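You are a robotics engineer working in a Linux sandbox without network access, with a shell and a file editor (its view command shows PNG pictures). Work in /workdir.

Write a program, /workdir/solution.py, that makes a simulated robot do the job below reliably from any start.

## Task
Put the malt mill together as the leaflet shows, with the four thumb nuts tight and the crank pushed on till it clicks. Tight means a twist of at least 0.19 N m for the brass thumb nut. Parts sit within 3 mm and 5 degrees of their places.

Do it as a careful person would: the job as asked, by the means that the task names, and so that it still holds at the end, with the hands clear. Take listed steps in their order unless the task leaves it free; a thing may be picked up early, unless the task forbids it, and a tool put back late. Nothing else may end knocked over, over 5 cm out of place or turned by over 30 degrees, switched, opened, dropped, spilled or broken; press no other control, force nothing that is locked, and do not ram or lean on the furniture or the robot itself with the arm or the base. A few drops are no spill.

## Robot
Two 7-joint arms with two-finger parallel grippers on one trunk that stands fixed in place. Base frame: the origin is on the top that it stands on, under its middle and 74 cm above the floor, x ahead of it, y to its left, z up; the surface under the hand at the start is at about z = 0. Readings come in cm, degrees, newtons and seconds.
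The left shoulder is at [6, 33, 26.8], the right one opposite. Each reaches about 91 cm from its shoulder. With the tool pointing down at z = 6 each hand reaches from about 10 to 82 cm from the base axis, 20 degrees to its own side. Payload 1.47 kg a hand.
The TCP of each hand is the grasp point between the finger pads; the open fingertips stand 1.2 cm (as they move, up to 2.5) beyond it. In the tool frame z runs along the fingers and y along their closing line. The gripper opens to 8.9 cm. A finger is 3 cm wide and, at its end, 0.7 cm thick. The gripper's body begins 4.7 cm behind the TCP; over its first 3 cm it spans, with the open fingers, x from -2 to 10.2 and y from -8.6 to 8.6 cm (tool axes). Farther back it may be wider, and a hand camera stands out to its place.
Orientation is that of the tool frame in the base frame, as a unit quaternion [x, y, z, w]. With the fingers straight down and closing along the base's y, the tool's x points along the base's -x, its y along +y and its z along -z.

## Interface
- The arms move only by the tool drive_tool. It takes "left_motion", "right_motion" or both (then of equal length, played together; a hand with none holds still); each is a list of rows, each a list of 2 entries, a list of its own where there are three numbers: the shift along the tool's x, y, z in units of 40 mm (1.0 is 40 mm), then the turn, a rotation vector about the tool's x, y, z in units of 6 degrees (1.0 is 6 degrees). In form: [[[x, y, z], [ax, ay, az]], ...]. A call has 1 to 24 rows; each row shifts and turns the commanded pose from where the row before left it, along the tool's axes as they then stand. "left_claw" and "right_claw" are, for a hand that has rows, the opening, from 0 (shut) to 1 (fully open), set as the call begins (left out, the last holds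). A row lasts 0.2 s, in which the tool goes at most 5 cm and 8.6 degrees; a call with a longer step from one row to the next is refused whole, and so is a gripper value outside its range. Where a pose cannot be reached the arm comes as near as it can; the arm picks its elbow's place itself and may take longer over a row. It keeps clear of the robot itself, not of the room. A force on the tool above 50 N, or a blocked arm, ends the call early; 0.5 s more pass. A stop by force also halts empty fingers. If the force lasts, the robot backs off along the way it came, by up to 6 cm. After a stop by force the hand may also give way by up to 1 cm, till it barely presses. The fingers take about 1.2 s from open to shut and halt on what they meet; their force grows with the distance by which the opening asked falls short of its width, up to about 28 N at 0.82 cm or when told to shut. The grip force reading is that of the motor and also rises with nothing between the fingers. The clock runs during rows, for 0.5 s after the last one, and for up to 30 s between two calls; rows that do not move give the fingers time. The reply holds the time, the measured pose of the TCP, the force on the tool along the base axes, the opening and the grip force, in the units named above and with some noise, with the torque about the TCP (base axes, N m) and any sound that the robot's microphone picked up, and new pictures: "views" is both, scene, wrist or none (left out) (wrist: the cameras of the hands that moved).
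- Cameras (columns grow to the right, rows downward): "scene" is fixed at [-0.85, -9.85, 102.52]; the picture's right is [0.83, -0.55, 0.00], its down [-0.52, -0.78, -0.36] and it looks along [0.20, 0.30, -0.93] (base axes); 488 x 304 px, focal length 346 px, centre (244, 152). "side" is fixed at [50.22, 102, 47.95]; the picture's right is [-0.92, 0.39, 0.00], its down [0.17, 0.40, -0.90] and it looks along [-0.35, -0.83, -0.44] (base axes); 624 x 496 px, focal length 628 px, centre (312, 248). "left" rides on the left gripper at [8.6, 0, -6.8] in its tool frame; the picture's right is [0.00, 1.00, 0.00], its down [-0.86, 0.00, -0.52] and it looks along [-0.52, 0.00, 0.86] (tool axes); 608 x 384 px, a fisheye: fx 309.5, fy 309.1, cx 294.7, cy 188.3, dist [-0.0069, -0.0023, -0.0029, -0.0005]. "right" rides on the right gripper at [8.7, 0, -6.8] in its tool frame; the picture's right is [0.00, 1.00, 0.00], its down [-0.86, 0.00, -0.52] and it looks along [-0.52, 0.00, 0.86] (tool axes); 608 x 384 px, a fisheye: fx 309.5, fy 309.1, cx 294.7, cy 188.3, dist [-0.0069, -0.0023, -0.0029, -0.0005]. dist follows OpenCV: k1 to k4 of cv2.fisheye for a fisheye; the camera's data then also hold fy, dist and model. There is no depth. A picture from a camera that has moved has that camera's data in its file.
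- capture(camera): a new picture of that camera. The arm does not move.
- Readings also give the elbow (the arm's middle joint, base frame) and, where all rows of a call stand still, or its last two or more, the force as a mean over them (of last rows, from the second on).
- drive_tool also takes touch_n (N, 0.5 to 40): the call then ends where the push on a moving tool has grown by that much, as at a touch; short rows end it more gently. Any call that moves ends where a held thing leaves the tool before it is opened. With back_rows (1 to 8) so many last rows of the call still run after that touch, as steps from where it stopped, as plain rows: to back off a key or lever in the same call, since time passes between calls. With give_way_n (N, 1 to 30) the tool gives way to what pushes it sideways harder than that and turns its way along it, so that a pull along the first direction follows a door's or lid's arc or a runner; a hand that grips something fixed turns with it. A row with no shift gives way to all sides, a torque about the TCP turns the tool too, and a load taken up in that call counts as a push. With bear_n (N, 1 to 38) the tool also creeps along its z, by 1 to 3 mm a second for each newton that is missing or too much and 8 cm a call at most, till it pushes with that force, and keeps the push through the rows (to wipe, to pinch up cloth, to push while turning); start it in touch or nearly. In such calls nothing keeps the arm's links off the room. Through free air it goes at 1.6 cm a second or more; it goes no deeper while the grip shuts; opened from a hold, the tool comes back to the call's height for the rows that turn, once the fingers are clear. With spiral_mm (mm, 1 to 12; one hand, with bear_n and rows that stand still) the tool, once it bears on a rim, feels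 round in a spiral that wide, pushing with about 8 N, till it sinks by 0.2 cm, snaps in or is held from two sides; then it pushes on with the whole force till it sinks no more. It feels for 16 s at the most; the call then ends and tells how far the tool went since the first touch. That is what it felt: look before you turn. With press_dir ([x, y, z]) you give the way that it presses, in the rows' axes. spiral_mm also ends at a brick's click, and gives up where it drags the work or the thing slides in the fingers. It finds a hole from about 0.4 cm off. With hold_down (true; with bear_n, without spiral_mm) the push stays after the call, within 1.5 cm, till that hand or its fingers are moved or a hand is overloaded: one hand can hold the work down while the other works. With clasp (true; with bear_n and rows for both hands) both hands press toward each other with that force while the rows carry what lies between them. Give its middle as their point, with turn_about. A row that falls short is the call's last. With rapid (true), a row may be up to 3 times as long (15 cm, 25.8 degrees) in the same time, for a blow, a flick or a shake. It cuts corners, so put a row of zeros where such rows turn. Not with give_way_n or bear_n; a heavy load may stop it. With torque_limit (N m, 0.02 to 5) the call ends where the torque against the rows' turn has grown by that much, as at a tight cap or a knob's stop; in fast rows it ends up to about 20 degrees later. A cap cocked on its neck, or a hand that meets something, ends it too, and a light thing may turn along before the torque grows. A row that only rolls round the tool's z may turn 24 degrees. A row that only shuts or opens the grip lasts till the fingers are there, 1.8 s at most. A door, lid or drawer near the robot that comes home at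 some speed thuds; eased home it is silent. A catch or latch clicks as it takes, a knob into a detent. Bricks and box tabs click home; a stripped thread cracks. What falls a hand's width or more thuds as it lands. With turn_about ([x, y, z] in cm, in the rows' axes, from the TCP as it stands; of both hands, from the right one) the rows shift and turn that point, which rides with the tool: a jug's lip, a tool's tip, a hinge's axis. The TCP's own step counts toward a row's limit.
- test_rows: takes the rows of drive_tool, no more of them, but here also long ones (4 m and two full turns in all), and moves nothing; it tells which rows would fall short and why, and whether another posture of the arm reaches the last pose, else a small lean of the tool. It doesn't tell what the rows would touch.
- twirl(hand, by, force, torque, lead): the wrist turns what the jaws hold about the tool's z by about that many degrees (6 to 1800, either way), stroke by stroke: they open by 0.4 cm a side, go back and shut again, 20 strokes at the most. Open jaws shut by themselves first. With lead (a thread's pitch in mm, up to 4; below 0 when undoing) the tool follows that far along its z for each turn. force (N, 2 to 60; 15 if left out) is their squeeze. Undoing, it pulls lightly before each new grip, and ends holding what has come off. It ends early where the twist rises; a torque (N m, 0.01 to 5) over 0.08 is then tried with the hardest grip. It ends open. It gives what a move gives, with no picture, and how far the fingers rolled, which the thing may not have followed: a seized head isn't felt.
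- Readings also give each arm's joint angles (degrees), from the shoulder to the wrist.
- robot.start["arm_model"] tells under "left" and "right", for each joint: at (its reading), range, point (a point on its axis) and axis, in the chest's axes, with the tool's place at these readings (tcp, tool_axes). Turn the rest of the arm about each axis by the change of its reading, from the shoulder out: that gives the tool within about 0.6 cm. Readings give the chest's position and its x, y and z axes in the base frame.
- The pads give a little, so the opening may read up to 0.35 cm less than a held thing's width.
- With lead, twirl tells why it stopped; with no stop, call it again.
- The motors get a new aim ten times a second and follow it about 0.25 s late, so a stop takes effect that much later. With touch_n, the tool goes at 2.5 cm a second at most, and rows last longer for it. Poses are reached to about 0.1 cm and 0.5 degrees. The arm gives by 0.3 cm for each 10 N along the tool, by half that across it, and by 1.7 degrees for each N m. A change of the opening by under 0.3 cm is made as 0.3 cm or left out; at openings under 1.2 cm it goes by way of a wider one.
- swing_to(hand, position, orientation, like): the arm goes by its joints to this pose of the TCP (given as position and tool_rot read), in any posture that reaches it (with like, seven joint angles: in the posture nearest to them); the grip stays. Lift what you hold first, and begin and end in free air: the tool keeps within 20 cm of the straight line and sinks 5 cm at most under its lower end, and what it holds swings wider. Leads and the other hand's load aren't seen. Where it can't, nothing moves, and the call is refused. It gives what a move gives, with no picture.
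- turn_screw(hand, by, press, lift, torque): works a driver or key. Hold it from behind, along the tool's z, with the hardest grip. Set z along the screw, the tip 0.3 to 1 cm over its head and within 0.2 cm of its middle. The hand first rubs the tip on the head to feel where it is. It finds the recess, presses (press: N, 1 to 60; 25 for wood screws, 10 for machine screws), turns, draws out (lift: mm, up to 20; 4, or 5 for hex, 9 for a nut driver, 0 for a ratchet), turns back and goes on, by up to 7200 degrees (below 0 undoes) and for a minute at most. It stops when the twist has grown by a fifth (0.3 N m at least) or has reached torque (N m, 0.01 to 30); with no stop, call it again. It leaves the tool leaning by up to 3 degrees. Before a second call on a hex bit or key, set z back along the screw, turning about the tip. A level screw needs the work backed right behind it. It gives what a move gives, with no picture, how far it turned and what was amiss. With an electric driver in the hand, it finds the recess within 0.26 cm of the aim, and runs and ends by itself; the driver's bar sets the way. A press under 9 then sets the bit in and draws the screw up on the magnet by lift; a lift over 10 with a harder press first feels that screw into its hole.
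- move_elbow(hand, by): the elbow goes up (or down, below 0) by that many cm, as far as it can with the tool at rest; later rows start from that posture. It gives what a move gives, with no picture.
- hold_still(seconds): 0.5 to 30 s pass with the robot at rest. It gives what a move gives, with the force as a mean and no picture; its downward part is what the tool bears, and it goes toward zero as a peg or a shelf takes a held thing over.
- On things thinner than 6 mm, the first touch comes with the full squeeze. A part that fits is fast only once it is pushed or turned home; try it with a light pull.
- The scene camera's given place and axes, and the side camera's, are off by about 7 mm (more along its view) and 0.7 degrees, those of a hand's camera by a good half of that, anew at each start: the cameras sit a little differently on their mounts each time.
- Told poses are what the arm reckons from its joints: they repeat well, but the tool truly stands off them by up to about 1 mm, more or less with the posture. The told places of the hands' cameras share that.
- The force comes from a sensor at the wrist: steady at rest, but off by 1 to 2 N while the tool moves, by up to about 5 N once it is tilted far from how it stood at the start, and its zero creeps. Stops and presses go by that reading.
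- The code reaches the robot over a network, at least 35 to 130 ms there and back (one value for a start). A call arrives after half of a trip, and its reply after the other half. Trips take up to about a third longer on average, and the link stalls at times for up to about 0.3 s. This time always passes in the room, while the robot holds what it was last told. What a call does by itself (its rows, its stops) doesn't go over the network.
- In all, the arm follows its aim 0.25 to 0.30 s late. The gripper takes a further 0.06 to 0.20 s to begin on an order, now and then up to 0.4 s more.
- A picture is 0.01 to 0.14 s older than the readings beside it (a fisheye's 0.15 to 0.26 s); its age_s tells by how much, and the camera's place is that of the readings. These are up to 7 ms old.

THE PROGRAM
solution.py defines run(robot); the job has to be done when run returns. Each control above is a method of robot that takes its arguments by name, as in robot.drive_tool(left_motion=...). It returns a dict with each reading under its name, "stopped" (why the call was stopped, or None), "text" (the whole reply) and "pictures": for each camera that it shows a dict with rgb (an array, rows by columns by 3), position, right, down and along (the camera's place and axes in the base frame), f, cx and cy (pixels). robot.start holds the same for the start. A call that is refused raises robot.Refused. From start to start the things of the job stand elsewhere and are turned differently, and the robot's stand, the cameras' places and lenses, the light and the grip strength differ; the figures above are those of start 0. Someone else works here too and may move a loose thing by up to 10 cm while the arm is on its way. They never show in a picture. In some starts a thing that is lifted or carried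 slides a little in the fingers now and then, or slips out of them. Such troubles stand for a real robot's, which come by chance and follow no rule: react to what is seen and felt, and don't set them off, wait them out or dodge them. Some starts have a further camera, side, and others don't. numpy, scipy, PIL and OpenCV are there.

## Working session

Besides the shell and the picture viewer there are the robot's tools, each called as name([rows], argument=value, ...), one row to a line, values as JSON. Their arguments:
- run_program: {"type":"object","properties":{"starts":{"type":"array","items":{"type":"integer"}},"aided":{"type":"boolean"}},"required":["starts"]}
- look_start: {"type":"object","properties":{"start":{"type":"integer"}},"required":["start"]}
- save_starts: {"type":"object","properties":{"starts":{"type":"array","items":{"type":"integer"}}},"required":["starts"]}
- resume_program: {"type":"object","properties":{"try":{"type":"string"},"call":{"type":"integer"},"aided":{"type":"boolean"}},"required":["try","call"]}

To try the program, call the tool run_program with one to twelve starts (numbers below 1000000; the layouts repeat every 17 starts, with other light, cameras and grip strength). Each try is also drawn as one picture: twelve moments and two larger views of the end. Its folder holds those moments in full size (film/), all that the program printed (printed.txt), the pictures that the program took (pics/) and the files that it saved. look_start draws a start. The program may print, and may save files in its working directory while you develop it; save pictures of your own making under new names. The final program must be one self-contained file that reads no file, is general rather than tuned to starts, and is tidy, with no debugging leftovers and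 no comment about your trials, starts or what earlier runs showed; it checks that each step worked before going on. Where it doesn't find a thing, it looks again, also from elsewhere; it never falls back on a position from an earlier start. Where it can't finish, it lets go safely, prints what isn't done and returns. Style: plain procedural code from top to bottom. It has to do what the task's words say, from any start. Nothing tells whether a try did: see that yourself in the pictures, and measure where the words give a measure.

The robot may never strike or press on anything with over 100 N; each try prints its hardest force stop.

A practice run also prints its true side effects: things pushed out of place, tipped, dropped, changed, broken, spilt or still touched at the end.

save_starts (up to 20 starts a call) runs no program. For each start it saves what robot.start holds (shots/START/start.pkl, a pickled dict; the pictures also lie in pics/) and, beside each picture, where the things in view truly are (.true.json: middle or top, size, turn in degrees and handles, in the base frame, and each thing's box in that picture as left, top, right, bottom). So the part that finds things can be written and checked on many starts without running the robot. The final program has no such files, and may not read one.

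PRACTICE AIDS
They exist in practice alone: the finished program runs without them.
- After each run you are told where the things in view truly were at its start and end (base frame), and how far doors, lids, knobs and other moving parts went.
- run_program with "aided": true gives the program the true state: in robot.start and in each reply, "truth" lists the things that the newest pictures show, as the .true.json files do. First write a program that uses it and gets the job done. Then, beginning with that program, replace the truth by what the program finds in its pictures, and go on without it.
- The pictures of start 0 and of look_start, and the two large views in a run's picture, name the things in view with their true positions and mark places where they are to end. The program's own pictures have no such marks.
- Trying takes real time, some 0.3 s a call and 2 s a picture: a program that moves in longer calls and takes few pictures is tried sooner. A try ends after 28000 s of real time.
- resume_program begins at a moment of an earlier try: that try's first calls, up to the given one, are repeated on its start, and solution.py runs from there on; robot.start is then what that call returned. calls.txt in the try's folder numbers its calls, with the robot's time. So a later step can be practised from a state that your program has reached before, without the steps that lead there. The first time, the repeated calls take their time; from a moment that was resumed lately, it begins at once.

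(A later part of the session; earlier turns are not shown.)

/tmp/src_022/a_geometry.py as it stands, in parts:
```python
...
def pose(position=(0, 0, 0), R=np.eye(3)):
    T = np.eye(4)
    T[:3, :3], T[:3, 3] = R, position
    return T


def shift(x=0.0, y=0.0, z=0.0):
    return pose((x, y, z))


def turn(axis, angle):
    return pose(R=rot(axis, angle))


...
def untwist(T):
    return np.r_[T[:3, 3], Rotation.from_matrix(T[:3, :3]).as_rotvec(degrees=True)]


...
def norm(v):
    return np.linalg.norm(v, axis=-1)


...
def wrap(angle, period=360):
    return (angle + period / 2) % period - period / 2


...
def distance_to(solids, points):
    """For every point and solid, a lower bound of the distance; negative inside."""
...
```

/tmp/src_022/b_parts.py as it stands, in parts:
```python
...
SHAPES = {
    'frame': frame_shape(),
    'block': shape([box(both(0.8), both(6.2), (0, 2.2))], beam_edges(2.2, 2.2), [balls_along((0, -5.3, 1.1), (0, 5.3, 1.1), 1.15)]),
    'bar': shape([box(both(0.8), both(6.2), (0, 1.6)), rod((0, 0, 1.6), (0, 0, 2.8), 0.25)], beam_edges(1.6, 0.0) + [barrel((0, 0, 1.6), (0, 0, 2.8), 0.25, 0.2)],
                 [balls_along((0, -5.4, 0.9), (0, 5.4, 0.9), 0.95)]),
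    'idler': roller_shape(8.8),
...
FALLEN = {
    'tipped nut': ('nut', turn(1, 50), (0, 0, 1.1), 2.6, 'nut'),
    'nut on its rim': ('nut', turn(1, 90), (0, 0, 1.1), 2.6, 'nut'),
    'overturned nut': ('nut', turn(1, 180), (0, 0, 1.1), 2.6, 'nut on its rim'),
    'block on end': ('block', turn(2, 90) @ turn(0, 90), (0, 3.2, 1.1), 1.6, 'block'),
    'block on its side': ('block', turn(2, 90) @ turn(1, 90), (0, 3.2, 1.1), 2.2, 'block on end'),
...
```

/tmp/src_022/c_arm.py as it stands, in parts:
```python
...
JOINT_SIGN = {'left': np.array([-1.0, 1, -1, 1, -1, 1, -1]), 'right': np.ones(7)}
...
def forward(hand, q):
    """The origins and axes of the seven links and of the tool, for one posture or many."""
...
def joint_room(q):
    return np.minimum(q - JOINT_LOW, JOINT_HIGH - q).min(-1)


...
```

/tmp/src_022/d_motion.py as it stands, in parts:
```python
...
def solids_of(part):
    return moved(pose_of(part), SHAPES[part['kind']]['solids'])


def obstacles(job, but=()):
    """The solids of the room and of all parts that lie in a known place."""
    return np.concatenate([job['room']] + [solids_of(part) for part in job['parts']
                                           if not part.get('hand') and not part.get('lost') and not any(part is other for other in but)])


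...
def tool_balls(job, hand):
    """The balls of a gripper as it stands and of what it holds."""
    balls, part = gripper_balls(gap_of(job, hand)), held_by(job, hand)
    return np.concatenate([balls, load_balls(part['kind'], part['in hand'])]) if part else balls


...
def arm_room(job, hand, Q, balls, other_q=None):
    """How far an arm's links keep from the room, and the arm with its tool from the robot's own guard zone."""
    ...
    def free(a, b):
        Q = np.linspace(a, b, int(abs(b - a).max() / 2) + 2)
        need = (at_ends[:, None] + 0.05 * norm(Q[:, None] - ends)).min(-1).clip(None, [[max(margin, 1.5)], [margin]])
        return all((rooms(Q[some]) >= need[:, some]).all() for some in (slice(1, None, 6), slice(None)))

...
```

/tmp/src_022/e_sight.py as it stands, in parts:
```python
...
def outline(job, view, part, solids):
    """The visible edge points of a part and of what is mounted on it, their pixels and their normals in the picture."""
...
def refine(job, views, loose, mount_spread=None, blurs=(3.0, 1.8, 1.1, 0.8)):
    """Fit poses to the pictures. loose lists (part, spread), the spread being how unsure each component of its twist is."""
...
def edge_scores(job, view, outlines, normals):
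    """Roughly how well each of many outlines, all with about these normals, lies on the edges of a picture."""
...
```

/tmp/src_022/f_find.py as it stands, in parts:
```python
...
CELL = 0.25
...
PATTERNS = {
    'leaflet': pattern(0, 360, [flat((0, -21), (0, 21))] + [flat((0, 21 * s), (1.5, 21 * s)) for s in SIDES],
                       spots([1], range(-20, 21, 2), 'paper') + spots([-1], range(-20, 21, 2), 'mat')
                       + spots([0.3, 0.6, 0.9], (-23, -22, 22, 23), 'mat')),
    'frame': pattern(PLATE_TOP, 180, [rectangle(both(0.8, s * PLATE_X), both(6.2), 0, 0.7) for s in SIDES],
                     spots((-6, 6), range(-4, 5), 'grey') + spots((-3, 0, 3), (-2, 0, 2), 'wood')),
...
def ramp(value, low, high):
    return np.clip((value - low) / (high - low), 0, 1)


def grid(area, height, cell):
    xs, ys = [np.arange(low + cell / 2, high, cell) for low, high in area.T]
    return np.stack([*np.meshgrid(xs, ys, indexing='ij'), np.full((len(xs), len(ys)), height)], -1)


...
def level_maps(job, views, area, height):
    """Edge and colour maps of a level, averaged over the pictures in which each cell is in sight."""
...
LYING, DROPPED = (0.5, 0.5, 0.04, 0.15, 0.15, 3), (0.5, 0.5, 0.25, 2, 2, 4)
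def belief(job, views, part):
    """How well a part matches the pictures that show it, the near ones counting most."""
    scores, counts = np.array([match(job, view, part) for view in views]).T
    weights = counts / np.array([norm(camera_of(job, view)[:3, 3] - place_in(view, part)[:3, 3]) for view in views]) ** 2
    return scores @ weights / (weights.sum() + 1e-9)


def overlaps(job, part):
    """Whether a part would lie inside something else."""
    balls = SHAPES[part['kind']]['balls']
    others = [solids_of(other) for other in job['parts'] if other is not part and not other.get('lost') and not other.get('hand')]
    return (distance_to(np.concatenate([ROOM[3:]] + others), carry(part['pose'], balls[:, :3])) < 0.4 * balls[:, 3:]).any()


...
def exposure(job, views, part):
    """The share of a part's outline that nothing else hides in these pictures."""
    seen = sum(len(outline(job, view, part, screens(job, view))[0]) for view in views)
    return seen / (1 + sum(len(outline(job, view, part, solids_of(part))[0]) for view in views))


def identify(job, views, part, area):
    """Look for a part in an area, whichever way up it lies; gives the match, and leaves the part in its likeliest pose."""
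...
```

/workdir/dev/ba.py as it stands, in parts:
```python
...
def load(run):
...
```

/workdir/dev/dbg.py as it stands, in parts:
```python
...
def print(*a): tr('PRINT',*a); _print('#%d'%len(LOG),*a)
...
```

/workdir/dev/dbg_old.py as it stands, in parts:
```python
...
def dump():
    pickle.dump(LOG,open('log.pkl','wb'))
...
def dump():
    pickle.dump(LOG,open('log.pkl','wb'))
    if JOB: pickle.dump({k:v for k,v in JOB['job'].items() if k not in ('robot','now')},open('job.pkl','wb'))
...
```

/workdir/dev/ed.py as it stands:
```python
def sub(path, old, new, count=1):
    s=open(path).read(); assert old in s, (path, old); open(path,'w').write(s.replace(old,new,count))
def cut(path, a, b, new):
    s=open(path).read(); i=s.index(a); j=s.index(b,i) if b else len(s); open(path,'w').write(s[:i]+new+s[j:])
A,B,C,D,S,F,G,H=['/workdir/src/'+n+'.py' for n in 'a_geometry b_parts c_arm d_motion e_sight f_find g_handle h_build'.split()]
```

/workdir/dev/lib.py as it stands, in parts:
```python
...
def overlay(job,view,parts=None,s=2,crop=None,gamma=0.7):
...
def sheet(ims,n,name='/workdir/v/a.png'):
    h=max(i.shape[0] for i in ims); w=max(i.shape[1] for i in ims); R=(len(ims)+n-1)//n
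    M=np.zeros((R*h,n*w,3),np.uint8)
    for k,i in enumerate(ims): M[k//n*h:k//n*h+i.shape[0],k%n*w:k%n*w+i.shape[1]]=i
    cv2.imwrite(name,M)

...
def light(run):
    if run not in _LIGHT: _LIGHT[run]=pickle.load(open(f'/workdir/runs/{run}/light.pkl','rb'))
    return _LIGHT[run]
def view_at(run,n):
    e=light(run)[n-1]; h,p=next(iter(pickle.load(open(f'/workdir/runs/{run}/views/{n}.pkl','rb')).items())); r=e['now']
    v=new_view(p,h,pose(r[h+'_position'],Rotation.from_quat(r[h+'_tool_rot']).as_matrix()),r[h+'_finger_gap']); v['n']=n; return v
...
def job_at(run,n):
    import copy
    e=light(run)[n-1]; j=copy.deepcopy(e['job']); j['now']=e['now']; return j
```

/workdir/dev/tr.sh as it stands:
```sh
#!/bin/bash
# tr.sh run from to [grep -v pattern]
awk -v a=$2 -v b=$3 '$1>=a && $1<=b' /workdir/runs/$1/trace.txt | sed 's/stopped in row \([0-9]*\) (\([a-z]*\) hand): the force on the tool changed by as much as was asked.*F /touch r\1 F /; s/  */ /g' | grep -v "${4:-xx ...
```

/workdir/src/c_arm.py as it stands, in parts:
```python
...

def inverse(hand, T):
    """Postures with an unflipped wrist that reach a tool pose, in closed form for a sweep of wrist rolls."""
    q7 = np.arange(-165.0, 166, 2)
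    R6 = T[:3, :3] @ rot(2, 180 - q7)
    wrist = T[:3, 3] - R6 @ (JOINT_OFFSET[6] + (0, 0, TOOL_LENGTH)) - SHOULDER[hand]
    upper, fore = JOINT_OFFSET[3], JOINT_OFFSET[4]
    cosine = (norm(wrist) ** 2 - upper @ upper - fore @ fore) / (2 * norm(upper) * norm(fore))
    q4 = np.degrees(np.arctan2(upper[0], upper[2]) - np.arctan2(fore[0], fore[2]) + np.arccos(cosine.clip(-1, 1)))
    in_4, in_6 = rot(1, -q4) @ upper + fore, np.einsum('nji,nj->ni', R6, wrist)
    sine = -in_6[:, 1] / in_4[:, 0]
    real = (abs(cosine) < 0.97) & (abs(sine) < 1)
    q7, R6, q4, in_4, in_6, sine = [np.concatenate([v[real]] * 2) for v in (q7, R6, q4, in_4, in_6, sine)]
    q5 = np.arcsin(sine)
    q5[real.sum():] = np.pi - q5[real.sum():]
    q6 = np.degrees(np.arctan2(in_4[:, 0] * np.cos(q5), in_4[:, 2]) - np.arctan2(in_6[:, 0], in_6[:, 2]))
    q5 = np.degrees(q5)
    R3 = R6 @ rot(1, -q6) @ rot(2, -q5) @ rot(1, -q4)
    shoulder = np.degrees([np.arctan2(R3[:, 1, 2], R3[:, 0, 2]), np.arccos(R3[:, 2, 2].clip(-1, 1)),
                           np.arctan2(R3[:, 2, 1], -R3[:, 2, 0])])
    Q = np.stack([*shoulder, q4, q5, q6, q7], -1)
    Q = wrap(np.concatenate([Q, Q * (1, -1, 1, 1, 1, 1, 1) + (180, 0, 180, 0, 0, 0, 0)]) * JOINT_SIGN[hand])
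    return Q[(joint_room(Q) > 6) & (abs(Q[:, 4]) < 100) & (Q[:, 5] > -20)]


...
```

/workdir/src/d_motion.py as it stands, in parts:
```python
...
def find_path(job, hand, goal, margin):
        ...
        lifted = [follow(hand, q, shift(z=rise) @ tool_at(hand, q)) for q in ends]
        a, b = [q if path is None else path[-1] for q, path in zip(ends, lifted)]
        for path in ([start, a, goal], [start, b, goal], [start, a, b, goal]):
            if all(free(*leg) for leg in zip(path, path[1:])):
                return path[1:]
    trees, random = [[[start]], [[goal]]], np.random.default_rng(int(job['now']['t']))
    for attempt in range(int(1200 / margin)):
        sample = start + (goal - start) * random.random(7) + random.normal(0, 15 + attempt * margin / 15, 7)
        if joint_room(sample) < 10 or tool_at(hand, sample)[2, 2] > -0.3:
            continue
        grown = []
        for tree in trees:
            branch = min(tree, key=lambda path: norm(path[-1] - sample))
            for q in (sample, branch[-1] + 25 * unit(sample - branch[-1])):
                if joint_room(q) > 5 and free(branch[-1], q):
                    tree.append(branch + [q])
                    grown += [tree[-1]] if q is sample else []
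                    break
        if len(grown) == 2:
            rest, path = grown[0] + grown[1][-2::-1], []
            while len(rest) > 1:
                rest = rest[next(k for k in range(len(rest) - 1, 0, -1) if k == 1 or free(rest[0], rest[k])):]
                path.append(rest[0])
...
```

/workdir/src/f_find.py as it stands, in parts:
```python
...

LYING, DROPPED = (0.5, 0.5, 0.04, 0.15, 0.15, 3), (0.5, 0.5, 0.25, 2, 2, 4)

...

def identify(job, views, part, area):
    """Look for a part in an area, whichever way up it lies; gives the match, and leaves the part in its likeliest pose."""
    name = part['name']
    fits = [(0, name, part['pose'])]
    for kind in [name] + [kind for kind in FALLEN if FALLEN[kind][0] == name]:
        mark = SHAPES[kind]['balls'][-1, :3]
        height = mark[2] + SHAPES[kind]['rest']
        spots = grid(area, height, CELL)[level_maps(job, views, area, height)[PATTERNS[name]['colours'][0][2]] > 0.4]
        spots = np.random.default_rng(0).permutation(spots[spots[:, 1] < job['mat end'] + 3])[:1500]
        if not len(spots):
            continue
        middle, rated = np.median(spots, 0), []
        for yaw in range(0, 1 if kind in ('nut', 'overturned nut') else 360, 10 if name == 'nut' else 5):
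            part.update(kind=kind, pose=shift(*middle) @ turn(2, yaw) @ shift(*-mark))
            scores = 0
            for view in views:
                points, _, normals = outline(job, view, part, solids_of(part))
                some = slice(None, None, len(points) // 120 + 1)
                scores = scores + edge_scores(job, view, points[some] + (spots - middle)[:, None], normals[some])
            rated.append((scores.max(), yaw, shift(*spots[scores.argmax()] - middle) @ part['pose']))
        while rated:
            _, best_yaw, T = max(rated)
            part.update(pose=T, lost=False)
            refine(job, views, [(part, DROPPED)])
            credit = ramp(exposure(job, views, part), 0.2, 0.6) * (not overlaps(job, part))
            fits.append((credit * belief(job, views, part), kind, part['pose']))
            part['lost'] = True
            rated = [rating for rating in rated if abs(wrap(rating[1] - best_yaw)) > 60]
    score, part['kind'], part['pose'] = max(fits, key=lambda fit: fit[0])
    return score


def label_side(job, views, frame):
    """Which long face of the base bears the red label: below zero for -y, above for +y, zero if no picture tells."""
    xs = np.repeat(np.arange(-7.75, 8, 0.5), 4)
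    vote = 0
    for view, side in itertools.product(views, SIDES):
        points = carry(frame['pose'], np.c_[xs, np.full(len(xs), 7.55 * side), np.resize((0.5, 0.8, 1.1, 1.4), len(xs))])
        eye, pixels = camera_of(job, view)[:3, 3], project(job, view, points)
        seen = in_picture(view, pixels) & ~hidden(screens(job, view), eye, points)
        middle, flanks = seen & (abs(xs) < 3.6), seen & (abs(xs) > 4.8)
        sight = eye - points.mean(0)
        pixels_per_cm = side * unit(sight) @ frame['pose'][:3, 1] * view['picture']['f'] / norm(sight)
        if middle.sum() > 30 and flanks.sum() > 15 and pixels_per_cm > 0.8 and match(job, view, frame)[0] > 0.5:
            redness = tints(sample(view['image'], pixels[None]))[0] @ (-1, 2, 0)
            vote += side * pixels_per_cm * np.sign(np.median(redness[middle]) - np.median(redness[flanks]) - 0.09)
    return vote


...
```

```bash
cd /workdir && cat > dev/c3.py <<'E'
exec(open('/workdir/dev/lib.py').read())
run,a,b=sys.argv[1],int(sys.argv[2]),int(sys.argv[3])
np.set_printoptions(precision=1)
for k in range(a,b+1):
    e=light(run)[k-1]; ar=e['args']; h=ar.get('hand') or ('left' if 'left_motion' in ar else 'right'); n=e['now']
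    j=job_at(run,k); q=np.array(n[h+'_joint angles']); q0=np.array(light(run)[k-2]['now'][h+'_joint angles'])
    g=np.array(ar.get('like',q)); Q=np.linspace(q0,g,30)
    print(k,e['control'][:5],h[0],'%.1f'%n['t'],'like',np.round(g).astype(int),'q',np.round(q).astype(int),'elb',np.array(n[h+'_elbow']),'room %.1f min %.1f'%(arm_room(j,h,q[None],tool_balls(j,h))[0],arm_room(j,h,Q,tool_balls(j,h)).min()),(e['reply']['stopped'] or '')[20:80])
E
python3 dev/c3.py 023_start179 484 490; python3 dev/c3.py 023_start179 631 636;  python3 dev/c3.py 023_start170 284 288; python3 dev/c3.py 023_start170 498 502; python3 dev/c3.py 023_start174 3462 3467
```

```text
484 swing l 1042.5 like [-95  -3  69 109  11  80 -59] q [-91  -2  65 109  11  80 -58] elb [10.7 34.2 56.2] room 9.9 min 5.6 
485 swing l 1044.6 like [-135  -10   60  105    8   85    0] q [-131   -9   56  105    7   85    1] elb [10.5 34.5 56.2] room 11.2 min 9.9 
486 swing r 1048.5 like [ 99  -9 -25 128 -24 108  -7] q [ 94  -9 -21 128 -24 108  -8] elb [  7.8 -32.6  56.5] room 2.0 min 1.8 
487 swing r 1049.9 like [129 -16 -45 114 -56  98  -9] q [122 -14 -40 114 -54  96 -10] elb [ 10.5 -33.8  56.2] room 3.1 min 2.0 
488 swing r 1052.4 like [158 -81 -19 130 -37  90 -32] q [ 69 -60  -2 131  29  84 -97] elb [ -2.2 -54.3  45.9] room -10.0 min 2.1 
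489 swing r 1055.3 like [154 -88 -17 145 -21 116   7] q [103 -70  -9 137   8  95 -54] elb [ 12.4 -57.8  41.9] room -10.9 min -11.4 : the arm was blocked (upper arm on something outside); the 
490 swing r 1058.0 like [ 15 -15   0 115   0  80   0] q [ 15 -15   0 115   0  80   0] elb [  3.7 -33.6  56.5] room 5.0 min -10.9 
631 swing r 1428.4 like [ 71  -1 -25 128 -26  47  99] q [ 70  -2 -24 128 -26  47  99] elb [  9.4 -29.9  56.2] room 2.4 min 2.0 
632 swing r 1431.0 like [ 22  -8  26 123 -18  67 101] q [ 23  -8  26 123 -18  67 101] elb [  5.8 -30.6  56.5] room 5.3 min 2.4 
633 drive r 1431.8 like [ 23  -8  26 123 -18  67 101] q [ 23  -8  26 123 -18  67 101] elb [  5.7 -30.6  56.5] room 5.3 min 5.3 
634 swing r 1441.7 like [-61 -30  37 119  23 123 -87] q [-64 -30  38 119  23 124 -88] elb [  4.  -21.4  54.2] room 4.7 min 4.0 
635 swing r 1443.7 like [-111  -91   30  126   -1  125  -60] q [-65 -53  33 123   2 128 -34] elb [ -0.1 -12.9  47.9] room -0.4 min 3.7 : the arm was blocked; the commanded pose is now the measure
636 swing r 1445.6 like [-75 -27  40  69 -12 157 -38] q [-71 -25  38  69 -11 157 -34] elb [  6.2 -23.6  55.1] room 6.3 min -0.4 
284 swing r 521.1 like [ 15 -15   0 115   0  80   0] q [ 13 -15   1 115   0  80   0] elb [  3.5 -33.4  56.5] room 5.1 min 4.9 
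285 swing r 525.2 like [ 84  -2  -4 129  -3 115   3] q [ 76  -2   4 129  -4 115   3] elb [  6.7 -28.6  56.2] room 2.2 min 2.0 
286 swing r 527.2 like [137 -46 -17 112  -5 114  -2] q [141 -47 -19 112  -7 114   0] elb [ 21.1 -43.2  50.4] room 2.7 min 2.0 
287 swing r 529.7 like [155 -66  -8 117 -27  98   6] q [125 -61  -6 118  -7  92 -14] elb [ 19.6 -51.7  45.5] room -5.0 min 2.4 : the arm was blocked (upper arm on something outside); the 
288 swing r 532.5 like [ 134  -13  -61  120    9   71 -109] q [ 130  -11  -58  120   10   72 -111] elb [ 11.1 -32.2  56.1] room 3.7 min -5.0 
498 swing r 1044.6 like [ 15 -15   0 115   0  80   0] q [ 13 -15   2 115   0  80   0] elb [  3.5 -33.4  56.5] room 5.1 min 4.9 
499 swing r 1048.1 like [ 84  -7 -34 126 -31 108 -13] q [ 80  -7 -30 126 -30 108 -14] elb [  8.8 -32.3  56.4] room 2.0 min 2.0 
500 swing r 1049.7 like [128 -16 -44 115 -56  98  -9] q [122 -14 -39 115 -54  96 -10] elb [ 10.5 -34.1  56.2] room 3.1 min 2.0 
501 swing r 1052.5 like [158 -81 -19 130 -37  90 -32] q [ 75 -53  -6 128  17  86 -86] elb [  1.2 -52.8  48.5] room -8.0 min 2.1 : the arm was blocked (forearm on something outside); the co
502 swing r 1054.8 like [  33   -7   35  120   23   75 -121] q [  33   -6   34  119   23   76 -121] elb [  5.3 -29.9  56.4] room 4.5 min -8.0 
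3462 swing r 8542.2 like [141 -36 -31 121 -21  96 139] q [140 -36 -30 121 -21  96 139] elb [ 17.9 -39.5  53.3] room 3.7 min 3.7 
3463 swing r 8543.7 like [151 -71  -5 145 -17 123 143] q [142 -71  -2 145 -16 121 135] elb [ 26.6 -48.9  41.3] room -2.2 min 1.4 
3464 drive r 8544.5 like [142 -71  -2 145 -16 121 135] q [142 -71  -2 145 -16 121 135] elb [ 26.6 -48.8  41.4] room -2.2 min -2.2 
3465 swing r 8551.0 like [135 -59  -7 154 -15 111 135] q [132 -58  -5 154 -15 111 133] elb [ 21.2 -49.2  46.6] room -2.5 min -2.2 
3466 drive r 8552.9 like [123 -58   1 155 -12 109 126] q [123 -58   1 155 -12 109 126] elb [ 17.9 -51.6  46.8] room -4.9 min -4.9 ght hand): the arm was blocked (upper arm on something outsi
3467 swing r 8553.9 like [123 -56   2 144 -13 117 124] q [116 -56   6 144 -12 116 119] elb [ 14.9 -52.5  47.5] room -5.7 min -4.9 
```

```bash
cd /workdir && ls -la runs/0{18,19,22,23}*/*.pkl | awk '{print $5/1e6, $9}'; cat dev/split.py; df -h /workdir | tail -1; cat > dev/sw1.py <<'E'
import pickle,glob,numpy as np,os
out=[]
for d in sorted(glob.glob('/workdir/runs/0[12][0-9]_start*')):
    if os.path.basename(d)[:3] not in ('018','019','022','023'): continue
    f=d+'/light.pkl' if os.path.exists(d+'/light.pkl') else d+'/log.pkl'
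    if not os.path.exists(f): continue
    L=pickle.load(open(f,'rb'))
    for k,e in enumerate(L):
        if e['control']=='swing_to':
            h=e['args']['hand']; out.append((os.path.basename(d),k+1,h,np.array(e['args']['like']),np.array(e['now'][h+'_joint angles']),np.array(L[k-1]['now'][h+'_joint angles']),bool(e['reply']['stopped'])))
    del L
pickle.dump(out,open('/workdir/dev/swings.pkl','wb')); print(len(out))
E
time python3 dev/sw1.py
```

```text
106.261 runs/018_start102/log.pkl
80.665 runs/018_start103/log.pkl
68.4476 runs/018_start106/log.pkl
79.3075 runs/018_start111/log.pkl
71.3432 runs/019_start121/log.pkl
80.9535 runs/019_start122/log.pkl
90.7488 runs/019_start124/log.pkl
77.0223 runs/019_start125/log.pkl
84.4188 runs/022_start126/log.pkl
20.952 runs/022_start127/log.pkl
66.0485 runs/022_start129/log.pkl
70.6848 runs/022_start130/log.pkl
106.171 runs/023_start170/light.pkl
80.6928 runs/023_start174/light.pkl
68.72 runs/023_start179/light.pkl
# split a big log into a light log (no pictures) and one file per picture
import pickle,sys,os
for run in sys.argv[1:]:
    d='/workdir/runs/'+run; L=pickle.load(open(d+'/log.pkl','rb')); os.makedirs(d+'/views',exist_ok=True)
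    for k,e in enumerate(L):
        if e['reply'].get('pictures'):
            pickle.dump(e['reply']['pictures'],open(f'{d}/views/{k+1}.pkl','wb')); e['has']=list(e['reply']['pictures'])
        e['reply']['pictures']={}
    pickle.dump(L,open(d+'/light.pkl','wb')); del L; os.remove(d+'/log.pkl')
/dev/vda        252G  7.6G   74G  10% /
8813
real	0m6.054s
user	0m4.785s
sys	0m1.027s
```

```bash
cd /workdir && cat > dev/sw2.py <<'E'
exec(open('/workdir/dev/lib.py').read())
S=pickle.load(open('/workdir/dev/swings.pkl','rb'))
S=[s for s in S if not s[6]]
like=np.array([s[3]*JOINT_SIGN[s[2]] for s in S]); q=np.array([s[4]*JOINT_SIGN[s[2]] for s in S]); normal=np.array([s[0][:3]!='023' for s in S]); right=np.array([s[2]=='right' for s in S])
elb=lambda h,q: forward(h,q)[0][3]
dev=np.array([norm(elb(s[2],s[3])-elb(s[2],s[4])) for s in S])
print('normal',normal.sum(),'dev pct',np.percentile(dev[normal],[50,90,99,100]))
print('like range normal',np.percentile(like[normal],[0,1,5,50,95,99,100],axis=0).round())
for lo,hi in ((-120,-70),(-70,-55),(-55,-45),(-45,-35),(-35,-25),(-25,0),(0,25),(25,50),(50,120)):
    m=(like[:,1]>=lo)&(like[:,1]<hi)
    if m.sum(): print(lo,hi,m.sum(),(m&normal).sum(),np.percentile(dev[m],[50,90,99,100]))
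np.set_printoptions(precision=0)
for k in np.argsort(-dev)[:25]: print(S[k][:3],S[k][3],S[k][4],'%.1f'%dev[k])
print('normal')
for k in [k for k in np.argsort(-dev) if normal[k]][:8]: print(S[k][:3],S[k][3],S[k][4],'%.1f'%dev[k])
E
python3 dev/sw2.py
```

```text
normal 1272 dev pct [0.172 0.63  1.041 1.743]
like range normal [[ -86.  -77.  -88.   51.  -80.   18. -163.]
 [ -71.  -58.  -60.   73.  -30.   26. -147.]
 [ -48.  -48.  -60.   88.  -19.   39. -125.]
 [  20.  -12.    0.  129.   -3.   69.   -2.]
 [ 135.   20.   44.  158.   27.   94.  103.]
 [ 135.   37.   53.  169.   42.  104.  149.]
 [ 135.   53.   68.  173.   54.  130.  159.]]
-120 -70 268 1 [ 3.259  4.313 24.121 38.268]
-70 -55 296 27 [ 0.702  3.113  9.667 15.713]
-55 -45 206 60 [ 0.513  2.683 10.752 19.824]
-45 -35 383 90 [0.347 1.216 2.425 2.789]
-35 -25 1177 157 [0.271 0.636 1.78  3.293]
-25 0 5167 562 [0.227 0.864 1.205 2.264]
0 25 1172 340 [0.127 0.393 0.91  2.372]
25 50 106 34 [0.286 1.845 2.343 2.384]
50 120 25 1 [1.801 1.859 1.917 1.925]
('023_start179', 488, 'right') [158. -81. -19. 130. -37.  90. -32.] [ 69. -60.  -2. 131.  29.  84. -97.] 38.3
('023_start179', 3113, 'right') [151. -74. -24. 120. -19. 100.   6.] [ 57. -48.  -3. 118.  30. 108. -57.] 36.1
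('023_start179', 864, 'right') [158. -82. -10.  92.  12. 103.   0.] [ 73. -30. -52.  82.  77. 161. -56.] 31.9
('023_start179', 1484, 'right') [160. -84. -58. 132. -13.  69.  30.] [135. -48. -55. 131.  26.  74.  -5.] 20.3
('023_start170', 1417, 'right') [153. -50. -24. 117. -70.  74.  69.] [ 93. -41.   1. 121. -26.  44.  44.] 19.8
('023_start170', 4093, 'right') [160. -72. -15. 128. -32. 107. -37.] [125. -65. -10. 130. -16.  94. -61.] 15.9
('023_start174', 3927, 'right') [153. -55. -36. 119. -31.  52.  13.] [113. -40. -18. 120.  15.  48. -19.] 15.7
('023_start179', 1134, 'right') [153. -74. -12. 126. -13. 114.   5.] [123. -69. -10. 127.  -3. 110. -20.] 14.1
('023_start174', 4143, 'right') [154. -56. -39. 108.  28. 108.  18.] [121. -37. -33. 104.  43. 125.  -3.] 13.7
('023_start174', 593, 'right') [141. -51. -41.  94.  23. 133. -25.] [105. -31. -36.  90.  29. 147. -55.] 13.3
('023_start179', 1555, 'right') [147. -75. -32. 123. -24.  90.  -2.] [123. -61. -30. 125.  -5.  84. -22.] 12.5
('023_start170', 1148, 'right') [139. -53. -35. 104. -22.  74.  15.] [110. -40. -29. 105.   5.  70.  -4.] 11.0
('023_start179', 2114, 'right') [158. -59. -43.  86. -12. 119.  34.] [138. -42. -50.  87.   3. 117.  14.] 9.8
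('023_start179', 2335, 'right') [-91. -66.  53. 103.  -9. 119. -34.] [-77. -49.  57. 102. -18. 124. -16.] 9.7
('023_start170', 4492, 'right') [ -87.  -70.   30.  124.   21.  102. -100.] [-74. -63.  29. 124.  14.  99. -89.] 6.9
('023_start179', 2099, 'right') [-88. -48.  70.  58. -16. 100. -24.] [-86. -32.  96.  55. -41. 108. -13.] 5.7
('023_start170', 3793, 'right') [151. -71.  -5. 145. -17. 123. 143.] [141. -71.  -1. 145. -16. 121. 135.] 4.8
('023_start174', 3578, 'right') [151. -71.  -5. 145. -17. 123. 143.] [142. -71.  -2. 145. -16. 121. 134.] 4.7
('023_start174', 467, 'right') [146. -53. -44. 112.   2.  85.  28.] [137. -46. -42. 111.  10.  86.  20.] 4.6
('023_start179', 1777, 'right') [151. -71.  -5. 145. -17. 123. 143.] [142. -71.  -2. 145. -16. 121. 135.] 4.5
('023_start170', 2197, 'right') [151. -71.  -5. 145. -17. 123. 143.] [142. -71.  -1. 145. -16. 121. 136.] 4.4
('023_start170', 1910, 'right') [151. -71.  -5. 145. -17. 123. 143.] [142. -71.  -2. 145. -16. 121. 135.] 4.4
('023_start170', 399, 'right') [146. -73. -40. 149. -55. 109. 123.] [139. -68. -38. 150. -52. 102. 119.] 4.4
('023_start174', 3265, 'right') [151. -71.  -5. 145. -17. 123. 143.] [142. -71.  -2. 145. -16. 121. 136.] 4.4
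('023_start174', 3673, 'right') [151. -71.  -5. 145. -17. 123. 143.] [142. -71.  -2. 145. -16. 121. 136.] 4.4
normal
('019_start125', 573, 'left') [-79.   2.  88.  75.   7. 117. -17.] [-80.   7.  94.  75.   3. 117. -13.] 1.7
('018_start102', 373, 'left') [ 50. -36.  -2. 144. -14.  87. 141.] [ 46. -36.   1. 144. -13.  86. 139.] 1.3
('022_start129', 1, 'left') [-135.  -10.   60.  105.    8.   85.    0.] [-127.   -8.   54.  105.    6.   85.    2.] 1.1
('019_start125', 19, 'left') [-46. -36.  25. 131.   2.  89. -74.] [-43. -35.  22. 131.   1.  89. -72.] 1.1
('022_start130', 220, 'left') [-135.  -10.   60.  105.    8.   85.    0.] [-128.   -8.   54.  105.    6.   85.    2.] 1.1
('019_start121', 120, 'left') [-135.  -10.   60.  105.    8.   85.    0.] [-128.   -8.   55.  105.    6.   85.    1.] 1.1
('018_start102', 399, 'left') [-135.  -10.   60.  105.    8.   85.    0.] [-128.   -8.   54.  105.    6.   85.    2.] 1.1
('019_start124', 161, 'left') [ 53. -27. -37. 142.  -4.  53. 119.] [ 49. -26. -34. 142.  -1.  53. 118.] 1.1
```

```bash
cd /workdir && cat > dev/sw3.py <<'E'
exec(open('/workdir/dev/lib.py').read())
S=pickle.load(open('/workdir/dev/swings.pkl','rb'))
S=[s for s in S if not s[6]]
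like=np.array([s[3]*JOINT_SIGN[s[2]] for s in S]); normal=np.array([s[0][:3]!='023' for s in S]); right=np.array([s[2]=='right' for s in S])
elb=lambda h,q: forward(h,q)[0][3]
dev=np.array([norm(elb(s[2],s[3])-elb(s[2],s[4])) for s in S])
for a,b in ((-40,80),(-35,80),(-30,75),(-30,100)):
    bad=(like[:,1]<a)&(abs(like[:,0])>b); bad|=like[:,1]<-66
    print(a,b,'excluded',bad.sum(),'normal',(bad&normal).sum(),'max dev left',np.sort(dev[~bad])[-6:])
np.set_printoptions(precision=0)
for k in [k for k in np.argsort(-dev) if not bad[k]][:8]: print(S[k][:3],S[k][3],S[k][4],'%.1f'%dev[k])
for k in [k for k in np.argsort(like[:,1]) if normal[k]][:10]: print(S[k][:3],like[k],'%.1f'%dev[k])
E
python3 dev/sw3.py; for r in 170 174 179; do echo == $r; grep -n "DROP" runs/023_start$r/trace.txt | cut -c1-120 | head -30; done; cat dev/i1.py
```

```text
-40 80 excluded 540 normal 5 max dev left [2.899 2.94  2.971 2.976 3.293 3.365]
-35 80 excluded 557 normal 5 max dev left [2.899 2.94  2.971 2.976 3.293 3.365]
-30 75 excluded 622 normal 7 max dev left [2.423 2.598 2.623 2.76  2.789 2.976]
-30 100 excluded 485 normal 2 max dev left [3.03  3.365 3.663 3.665 4.348 5.651]
('023_start179', 2099, 'right') [-88. -48.  70.  58. -16. 100. -24.] [-86. -32.  96.  55. -41. 108. -13.] 5.7
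('023_start179', 2959, 'right') [ -84.  -52.   43.   91.   59.  135. -139.] [ -75.  -46.   46.   93.   52.  127. -134.] 4.3
('023_start179', 2817, 'right') [ -94.  -47.   69.  129.    9.  104. -150.] [ -91.  -40.   68.  129.    6.  103. -144.] 3.7
('023_start179', 1673, 'right') [ -86.  -66.   31.  139.   38.  125. -127.] [ -79.  -63.   29.  140.   37.  121. -122.] 3.7
('023_start179', 1044, 'right') [ -78.  -52.   60.  137.   29.   89. -153.] [ -74.  -46.   58.  137.   25.   86. -148.] 3.4
('023_start179', 273, 'right') [ -83.  -53.   31.  120.   26.  123. -123.] [ -76.  -50.   29.  121.   24.  121. -117.] 3.0
('023_start179', 1045, 'right') [ -47.  -30.   75.  130.   21.  107. -146.] [ -43.  -25.   73.  131.   18.  105. -141.] 3.0
('023_start170', 3713, 'right') [ -77.  -62.   38.  124.   36.  123. -111.] [ -82.  -66.   38.  123.   38.  127. -116.] 3.0
('018_start102', 378, 'left') [ 54. -77.   4. 148.   7. 105. -33.] 0.2
('019_start121', 18, 'left') [-31. -63.  10. 157.   3.  94. 147.] 0.8
('019_start125', 17, 'left') [-41. -62.   9. 156.   3.  93. 149.] 0.6
('019_start121', 186, 'left') [-36. -60.  -1. 165.  -0.  75. -85.] 1.0
('018_start103', 181, 'left') [-35. -59.  -0. 165.  -0.  75. -75.] 0.9
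('018_start103', 185, 'left') [-32. -59.  -3. 155.  -2.  84. -73.] 0.7
('018_start102', 369, 'left') [-86. -58.  22. 152.   8. 101. 149.] 0.2
('022_start130', 13, 'left') [  24.  -58.    0.  140.   19.  104. -107.] 0.3
('018_start103', 13, 'left') [  24.  -58.    0.  140.   19.  104. -107.] 0.3
('019_start125', 13, 'left') [  24.  -58.    0.  140.   19.  104. -107.] 0.3
== 170
48:  97   188 DROP block [23.5  35.38 10.32]
74: 144   279 DROP block [25.37 36.92  9.22]
102: 199   359 DROP idler [ 54.45 -14.8   39.51]
123: 246   435 DROP drive [22.58 -9.19 11.06]
916: 613  1321 DROP bar [38.05 33.73  6.74]
1135: 702  1565 DROP bar [37.76 38.28 11.01]
3867:1859  4219 DROP nut [17.15  7.29  7.86]
4813:2252  5107 DROP nut [ 9.39 13.23 19.85]
5060:2356  5337 DROP nut [10.19 17.02  7.05]
5151:2396  5389 DROP nut [16.08 -0.96  7.02]
10673:4675 10926 DROP crank [38.56 -0.82  7.55]
== 174
29:  63   136 DROP block [ 7.45 18.3  18.79]
38:  85   181 DROP block [25.11 37.15 10.67]
140: 369   806 DROP idler [25.89 -8.04 16.21]
264: 706  1623 DROP drive [21.42  1.8  17.65]
382:1033  2464 DROP bar [37.11 34.15 18.93]
426:1135  2747 DROP bar [43.3  11.58  6.88]
1317:2151  5474 DROP nut [12.97  7.94  9.57]
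1473:2264  5701 DROP nut [43.45 22.55 11.25]
1646:2385  5940 DROP nut [51.86 -4.07 13.01]
1858:2534  6234 DROP nut [29.54 35.07 18.98]
2808:3159  7607 DROP hopper [34.31 55.36  7.08]
3956:3695  9216 DROP crank [33.19 -2.92  9.59]
== 179
27:  63   131 DROP block [11.95 12.02  6.94]
48: 105   199 DROP block [25.73 37.11 12.77]
81: 197   374 DROP idler [28.4  -9.89  9.13]
101: 241   448 DROP drive [21.61 -5.51 21.26]
452: 589  1300 DROP bar [38.48 35.92  6.87]
972: 802  1897 DROP bar [40.2  36.5   6.87]
3256:1726  4312 DROP nut [36.33 -9.61 14.66]
3472:1815  4511 DROP nut [36.69 -1.08 15.54]
3752:1930  4763 DROP nut [44.07 13.51 17.31]
4047:2051  5022 DROP nut [31.62 -1.66 18.1 ]
5194:2528  6014 DROP hopper [32.83 38.68 14.33]
5793:2778  6636 DROP crank [45.23 -5.17  7.94]
exec(open('/workdir/dev/lib.py').read())
ims=[]
for run,ns,at in (('111',(355,358,361,375,400),[(17.3,-13.5,0.8)]*4+[(16,0.5,0.8)]),('102',range(360,420),[(4.1,17.8,1.2)]*99),('103',range(440,480),[(29.9,38.1,1)]*99)):
    V=views_of('/workdir/runs/018_start'+run); L=pickle.load(open('/workdir/runs/018_start'+run+'/log.pkl','rb'))
    for n,P in zip(ns,at):
        v=min(V,key=lambda v:abs(v['n']-n)); job=L[v['n']-1]['job']
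        if run!='111' and v['n']!=n: continue
        c=project(job,v,np.array(P))
        if not in_picture(v,c,20): continue
        for p in job['parts']: p.setdefault('name',p['kind'])
        nuts=[p for p in job['parts'] if p['kind']=='nut' and not p.get('on')]
        part=next((p for p in nuts if p.get('lost')),None) or min(nuts,key=lambda p:norm(p['pose'][:2,3]-P[:2]))
        part.update(lost=True,hand=None)
        t=time.time(); s=identify(job,[v],part,np.array(P[:2])+np.array([[-16],[16]]))
        print(run,v['n'],v['hand'],'dist %.0f'%norm(camera_of(job,v)[:3,3]-P),'%.2f'%s,part['kind'],part['pose'][:3,3],'%.0f'%yaw_of(part['pose']),'%.1fs'%(time.time()-t),flush=True)
        part['lost']=False
        ims.append(overlay(job,v,[part],s=4,crop=15)[:300,:300])
sheet(ims[:20],5)
```

```bash
cd /workdir && cp -r src /tmp/src_023 && cat > /tmp/e.py <<'E'
exec(open('/workdir/dev/ed.py').read())
sub(C,'''def inverse(hand, T):
    """Postures with an unflipped wrist that reach a tool pose, in closed form for a sweep of wrist rolls."""''','''def is_usable(Q):
    """Whether postures keep off the joint limits, with the wrist not flipped and the elbow not hanging out sideways."""
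    return (joint_room(Q) > 6) & (abs(Q[..., 4]) < 100) & (Q[..., 5] > -20) & ((Q[..., 1] > -35) | (abs(Q[..., 0]) < 75))


def inverse(hand, T):
    """The usable postures that reach a tool pose, in closed form for a sweep of wrist rolls."""''')
sub(C,"return Q[(joint_room(Q) > 6) & (abs(Q[:, 4]) < 100) & (Q[:, 5] > -20)]","return Q[is_usable(Q)]")
sub(D,"if joint_room(sample) < 10 or tool_at","if not is_usable(sample) or tool_at")
sub(D,"if joint_room(q) > 5 and free(branch[-1], q):","if is_usable(q) and free(branch[-1], q):")
cut(F,"def identify(","def label_side",'''def identify(job, views, part, area):
    """Look for a part in an area, whichever way up it lies; gives the match, and leaves the part in its likeliest pose.

    Near other things it is also looked for above the mat, since it may lie on them or lean against them."""
    name = part['name']
    fits, supports = [(0, name, part['pose'])], obstacles(job)[len(job['room']):]
    for kind, lift in itertools.product([name] + [kind for kind in FALLEN if FALLEN[kind][0] == name], LIFTS):
        balls = SHAPES[kind]['balls'][:, :3]
        height = balls[-1, 2] + SHAPES[kind]['rest'] + lift
        spots = grid(area, height, CELL)[level_maps(job, views, area, height)[PATTERNS[name]['colours'][0][2]] > 0.4]
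        if lift:
            spots = spots[distance_to(supports, spots * (1, 1, 0) + (0, 0, lift / 2)).min(1) < norm(balls - balls[-1]).max() + 1]
        spots = np.random.default_rng(0).permutation(spots[spots[:, 1] < job['mat end'] + 3])[:1500]
        if not len(spots):
            continue
        middle, rated = np.median(spots, 0), []
        for yaw in range(0, 1 if kind in ('nut', 'overturned nut') else 360, 10 if name == 'nut' else 5):
            part.update(kind=kind, pose=shift(*middle) @ turn(2, yaw) @ shift(*-balls[-1]))
            scores = 0
            for view in views:
                points, _, normals = outline(job, view, part, solids_of(part))
                some = slice(None, None, len(points) // 120 + 1)
                scores = scores + edge_scores(job, view, points[some] + (spots - middle)[:, None], normals[some])
            rated.append((scores.max(), yaw, shift(*spots[scores.argmax()] - middle) @ part['pose']))
        while rated:
            _, best_yaw, T = max(rated)
            part.update(pose=T, lost=False)
            refine(job, views, [(part, PROPPED)], blurs=(5, 4, 3, 1.8, 1.1, 0.8)) if lift else refine(job, views, [(part, DROPPED)])
            credit = ramp(exposure(job, views, part), 0.2, 0.6) * (not overlaps(job, part)) * (0.95 if lift else 1)
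            fits.append((credit * belief(job, views, part), kind, part['pose']))
            part['lost'] = True
            rated = [rating for rating in rated if abs(wrap(rating[1] - best_yaw)) > 60]
    score, part['kind'], part['pose'] = max(fits, key=lambda fit: fit[0])
    return score


''')
sub(F,"LYING, DROPPED = (0.5, 0.5, 0.04, 0.15, 0.15, 3), (0.5, 0.5, 0.25, 2, 2, 4)","LYING, DROPPED, PROPPED = (0.5, 0.5, 0.04, 0.15, 0.15, 3), (0.5, 0.5, 0.25, 2, 2, 4), (0.7, 0.7, 0.5, 7, 7, 5)\nLIFTS = (0, 0.9, 1.9)")
E
python3 /tmp/e.py; dev/tr.sh 023_start170 246 300 "text:" | head -24;  dev/tr.sh 023_start174 369 470 "text:" | head -24; dev/tr.sh 023_start174 706 760 "text:" | head -14; dev/tr.sh 023_start179 241 300 "text:" | head -14
```

```text
 246 435 DROP drive [22.58 -9.19 11.06]
 248 438 PRINT Mishap: forced drop
 256 454 identify 1 drive 0 [22.99 -9.23 1.5 ] -101 0.7s
 256 454 path right 1.80 4 1.5s
 261 466 identify 1 drive 0 [22.99 -9.23 1.5 ] -101 0.8s
 261 466 path right 1.80 3 0.4s
 265 474 identify 1 drive 0 [22.99 -9.23 1.5 ] -101 0.8s
 269 484 identify 1 drive 0.19 [ 25.13 -22.72 1.57] 146 0.8s
 274 497 identify 1 drive 0 [22.99 -9.23 1.5 ] -101 0.6s
 279 508 identify 1 drive 0 [22.99 -9.23 1.5 ] -101 0.8s
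 283 518 identify 1 drive 0 [22.99 -9.23 1.5 ] -101 0.7s
 284 521 path right 1.80 4 0.9s
 287 530 STOP stopped (right hand): the arm was blocked (upper arm on something outside); the commanded pose is now the meas F [0.3, 0.4, 0.4] T [-0.11, 0.0, 0.03]
 289 533 identify 1 drive 0 [22.99 -9.23 1.5 ] -101 0.6s
 289 533 path right 1.80 1 0.0s
 291 538 identify 1 drive 0.16 [ 43.83 -37.42 1.53] -37 0.3s
 295 549 identify 1 drive 0 [22.99 -9.23 1.5 ] -101 0.7s
 298 558 identify 1 drive 0 [22.99 -9.23 1.5 ] -101 0.8s
 369 806 DROP idler [25.89 -8.04 16.21]
 371 808 PRINT Mishap: forced drop
 377 820 identify 1 idler 0 [25.68 -8.03 1.5 ] 101 0.8s
 380 829 identify 1 idler 0 [25.68 -8.03 1.5 ] 101 0.8s
 382 832 identify 1 idler 0 [25.68 -8.03 1.5 ] 101 0.9s
 386 844 identify 1 idler 0 [25.68 -8.03 1.5 ] 101 0.7s
 391 856 identify 1 idler 0 [25.68 -8.03 1.5 ] 101 0.6s
 396 868 identify 1 idler 0 [25.68 -8.03 1.5 ] 101 0.6s
 400 878 identify 1 idler 0 [25.68 -8.03 1.5 ] 101 0.6s
 401 881 path right 1.80 4 0.3s
 406 892 identify 1 idler 0 [25.68 -8.03 1.5 ] 101 0.7s
 410 899 identify 1 idler 0 [25.68 -8.03 1.5 ] 101 0.5s
 410 899 path right 1.80 1 0.0s
 412 904 identify 1 idler 0.33 [ 47.94 -37.7 1.5 ] -41 0.3s
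 416 915 identify 1 idler 0 [25.68 -8.03 1.5 ] 101 0.6s
 419 924 identify 1 idler 0 [25.68 -8.03 1.5 ] 101 0.5s
 424 934 identify 1 idler 0.11 [24.33 24.87 1.58] -135 0.9s
 426 943 identify 1 idler 0 [25.68 -8.03 1.5 ] 101 0.7s
 428 947 identify 1 idler 0 [25.68 -8.03 1.5 ] 101 0.5s
 430 953 identify 1 idler 0 [25.68 -8.03 1.5 ] 101 0.5s
 432 957 identify 1 idler 0.13 [34.26 51.35 1.47] 159 0.6s
 434 964 identify 1 idler 0.30 [36.97 65.06 1.57] -34 0.5s
 436 968 identify 1 idler 0.28 [14.62 63. 1.47] 5 0.2s
 438 972 identify 1 idler 0.11 [25.66 61.63 1.49] 50 0.7s
 706 1623 DROP drive [21.42 1.8 17.65]
 708 1625 PRINT Mishap: forced drop
 711 1631 identify 1 drive 0.62 [25.01 -8.59 1.48] 100 0.9s
 717 1647 identify 2 drive 0.50 [24.96 -8.42 1.4 ] 100 1.9s
 717 1647 identify 1 idler 0.64 [24.98 -8.52 1.62] -81 0.9s
 721 1659 identify 2 idler 0.73 [24.88 -8.32 2.22] 100 1.9s
 725 1670 identify 1 drive 0 [22.1 3.2 1.5] -73 0.9s
 727 1678 identify 1 drive 0 [22.1 3.2 1.5] -73 0.9s
 732 1690 identify 1 drive 0 [22.1 3.2 1.5] -73 0.8s
 734 1694 identify 1 drive 0 [22.1 3.2 1.5] -73 0.6s
 738 1704 identify 1 drive 0 [22.1 3.2 1.5] -73 0.8s
 740 1708 identify 1 drive 0 [22.1 3.2 1.5] -73 0.6s
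 742 1716 identify 1 drive 0 [22.1 3.2 1.5] -73 0.5s
 746 1726 identify 1 drive 0 [22.1 3.2 1.5] -73 0.6s
 241 448 DROP drive [21.61 -5.51 21.26]
 243 450 PRINT Mishap: forced drop
 248 462 identify 1 drive 0.23 [37.4 8.33 1.52] -156 0.9s
 248 462 path right 1.80 3 0.2s
 252 470 identify 1 drive 0 [21.91 -3.82 1.5 ] -89 0.9s
 252 470 path right 1.80 3 0.4s
 256 478 identify 1 drive 0.28 [37.24 8.27 1.45] -156 0.8s
 260 488 identify 1 drive 0 [21.91 -3.82 1.5 ] -89 0.6s
 262 492 identify 1 drive 0 [21.91 -3.82 1.5 ] -89 0.7s
 264 499 path right 3.00 None 1.0s
 264 499 path right 1.80 2 0.1s
 267 506 identify 1 drive 0 [21.91 -3.82 1.5 ] -89 0.6s
 267 506 path right 3.00 None 1.1s
 267 506 path right 1.80 2 0.1s
```

```bash
cd /workdir && ls runs/023_start170 runs/022_start126; grep -h "not where it was" -B1 runs/01[89]_*/trace.txt runs/022_*/trace.txt | cut -c1-150 | head -20; grep -c "" runs/01[89]_*/printed.txt runs/022_*/printed.txt; grep -H "slipped" runs/01[89]_*/printed.txt runs/022_*/printed.txt
```

```text
runs/022_start126:
calls.txt
film
film.png
log.pkl
pics
printed.txt
solution.py
trace.txt

runs/023_start170:
calls.txt
film
film.png
light.pkl
pics
printed.txt
solution.py
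trace.txt
views
 361   568   match reach_for nut 0.38 66 [ 17.33 -13.53  -0.06] 151.1
 361   568 PRINT Mishap: the nut is not where it was
--
 344   567   match take nut 0.08 60 [16.09  9.43  0.03] -60.0
 344   567 PRINT Mishap: the nut is not where it was
--
 310   499   match take nut 0.06 60 [39.82 26.9   0.04] 151.6
 310   499 PRINT Mishap: the nut is not where it was
runs/018_start102/printed.txt:10
runs/018_start103/printed.txt:14
runs/018_start106/printed.txt:7
runs/018_start111/printed.txt:11
runs/019_start121/printed.txt:2
runs/019_start122/printed.txt:7
runs/019_start124/printed.txt:9
runs/019_start125/printed.txt:4
runs/022_start126/printed.txt:5
runs/022_start127/printed.txt:7
runs/022_start129/printed.txt:1
runs/022_start130/printed.txt:1
runs/018_start103/printed.txt:#36 Mishap: the frame has slipped out of the fingers
runs/018_start103/printed.txt:#459 Mishap: the nut has slipped out of the fingers
runs/022_start126/printed.txt:#719 Mishap: the crank has slipped out of the fingers
```

```bash
cd /workdir && cat > dev/i2.py <<'E'
exec(open('/workdir/dev/lib.py').read())
ims=[]
for run,ns,name,P in (('170',(256,),'drive',(22.9,-10.8)),('170',(261,),'drive',(22.9,-10.8)),('170',(256,261),'drive',(22.9,-10.8)),('174',(377,),'idler',(24.9,-8.4)),('174',(377,380),'idler',(24.9,-8.4)),('174',(725,),'drive',(21.2,1.6)),('174',(725,727),'drive',(21.2,1.6)),
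                      ('179',(248,),'drive',(21.3,-9.6)),('179',(252,),'drive',(21.3,-9.6)),('179',(248,252),'drive',(21.3,-9.6))):
    run='023_start'+run; job=job_at(run,ns[0]); V=[view_at(run,n) for n in ns]
    part=next(p for p in job['parts'] if p['name']==name); part.update(lost=True,hand=None)
    t=time.time(); s=identify(job,V,part,np.array(P)+np.array([[-16],[16]]))
    print(run,ns,'%.2f'%s,part['kind'],untwist(part['pose']),'%.1fs'%(time.time()-t),flush=True)
    part['lost']=False
    ims.append(overlay(job,V[-1],[part],s=2,crop=30)[:300,:400])
sheet(ims,4)
E
python3 dev/i2.py
```

```text
023_start170 (256,) 0.40 drive [ 23.332  -9.711   3.016   0.086   3.026 -98.737] 2.4s
023_start170 (261,) 0.75 drive [  23.23    -9.79     2.702   -1.697    0.351 -103.664] 2.1s
023_start170 (256, 261) 0.00 drive [  22.99    -9.227    1.5     -0.      -0.    -101.122] 4.5s
023_start174 (377,) 0.25 idler [ 29.035  -5.203   3.285   5.757   0.123 168.2  ] 2.8s
023_start174 (377, 380) 0.26 idler [ 29.749  -5.303   3.272   0.578   1.807 -10.548] 5.6s
023_start174 (725,) 0.52 drive [ 22.04    1.81    4.142  -7.813  -7.141 -81.378] 2.9s
023_start174 (725, 727) 0.46 drive [ 21.821   3.068   2.829 -17.009  -5.174 -81.4  ] 5.8s
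023_start179 (248,) 0.69 drive [ 21.215  -8.355   3.225   2.704   2.118 -86.026] 2.4s
023_start179 (252,) 0.66 drive [ 21.171  -8.528   3.171   3.135   2.254 -86.379] 2.5s
023_start179 (248, 252) 0.65 drive [ 21.201  -8.415   3.107   3.166   2.64  -86.081] 5.1s
```

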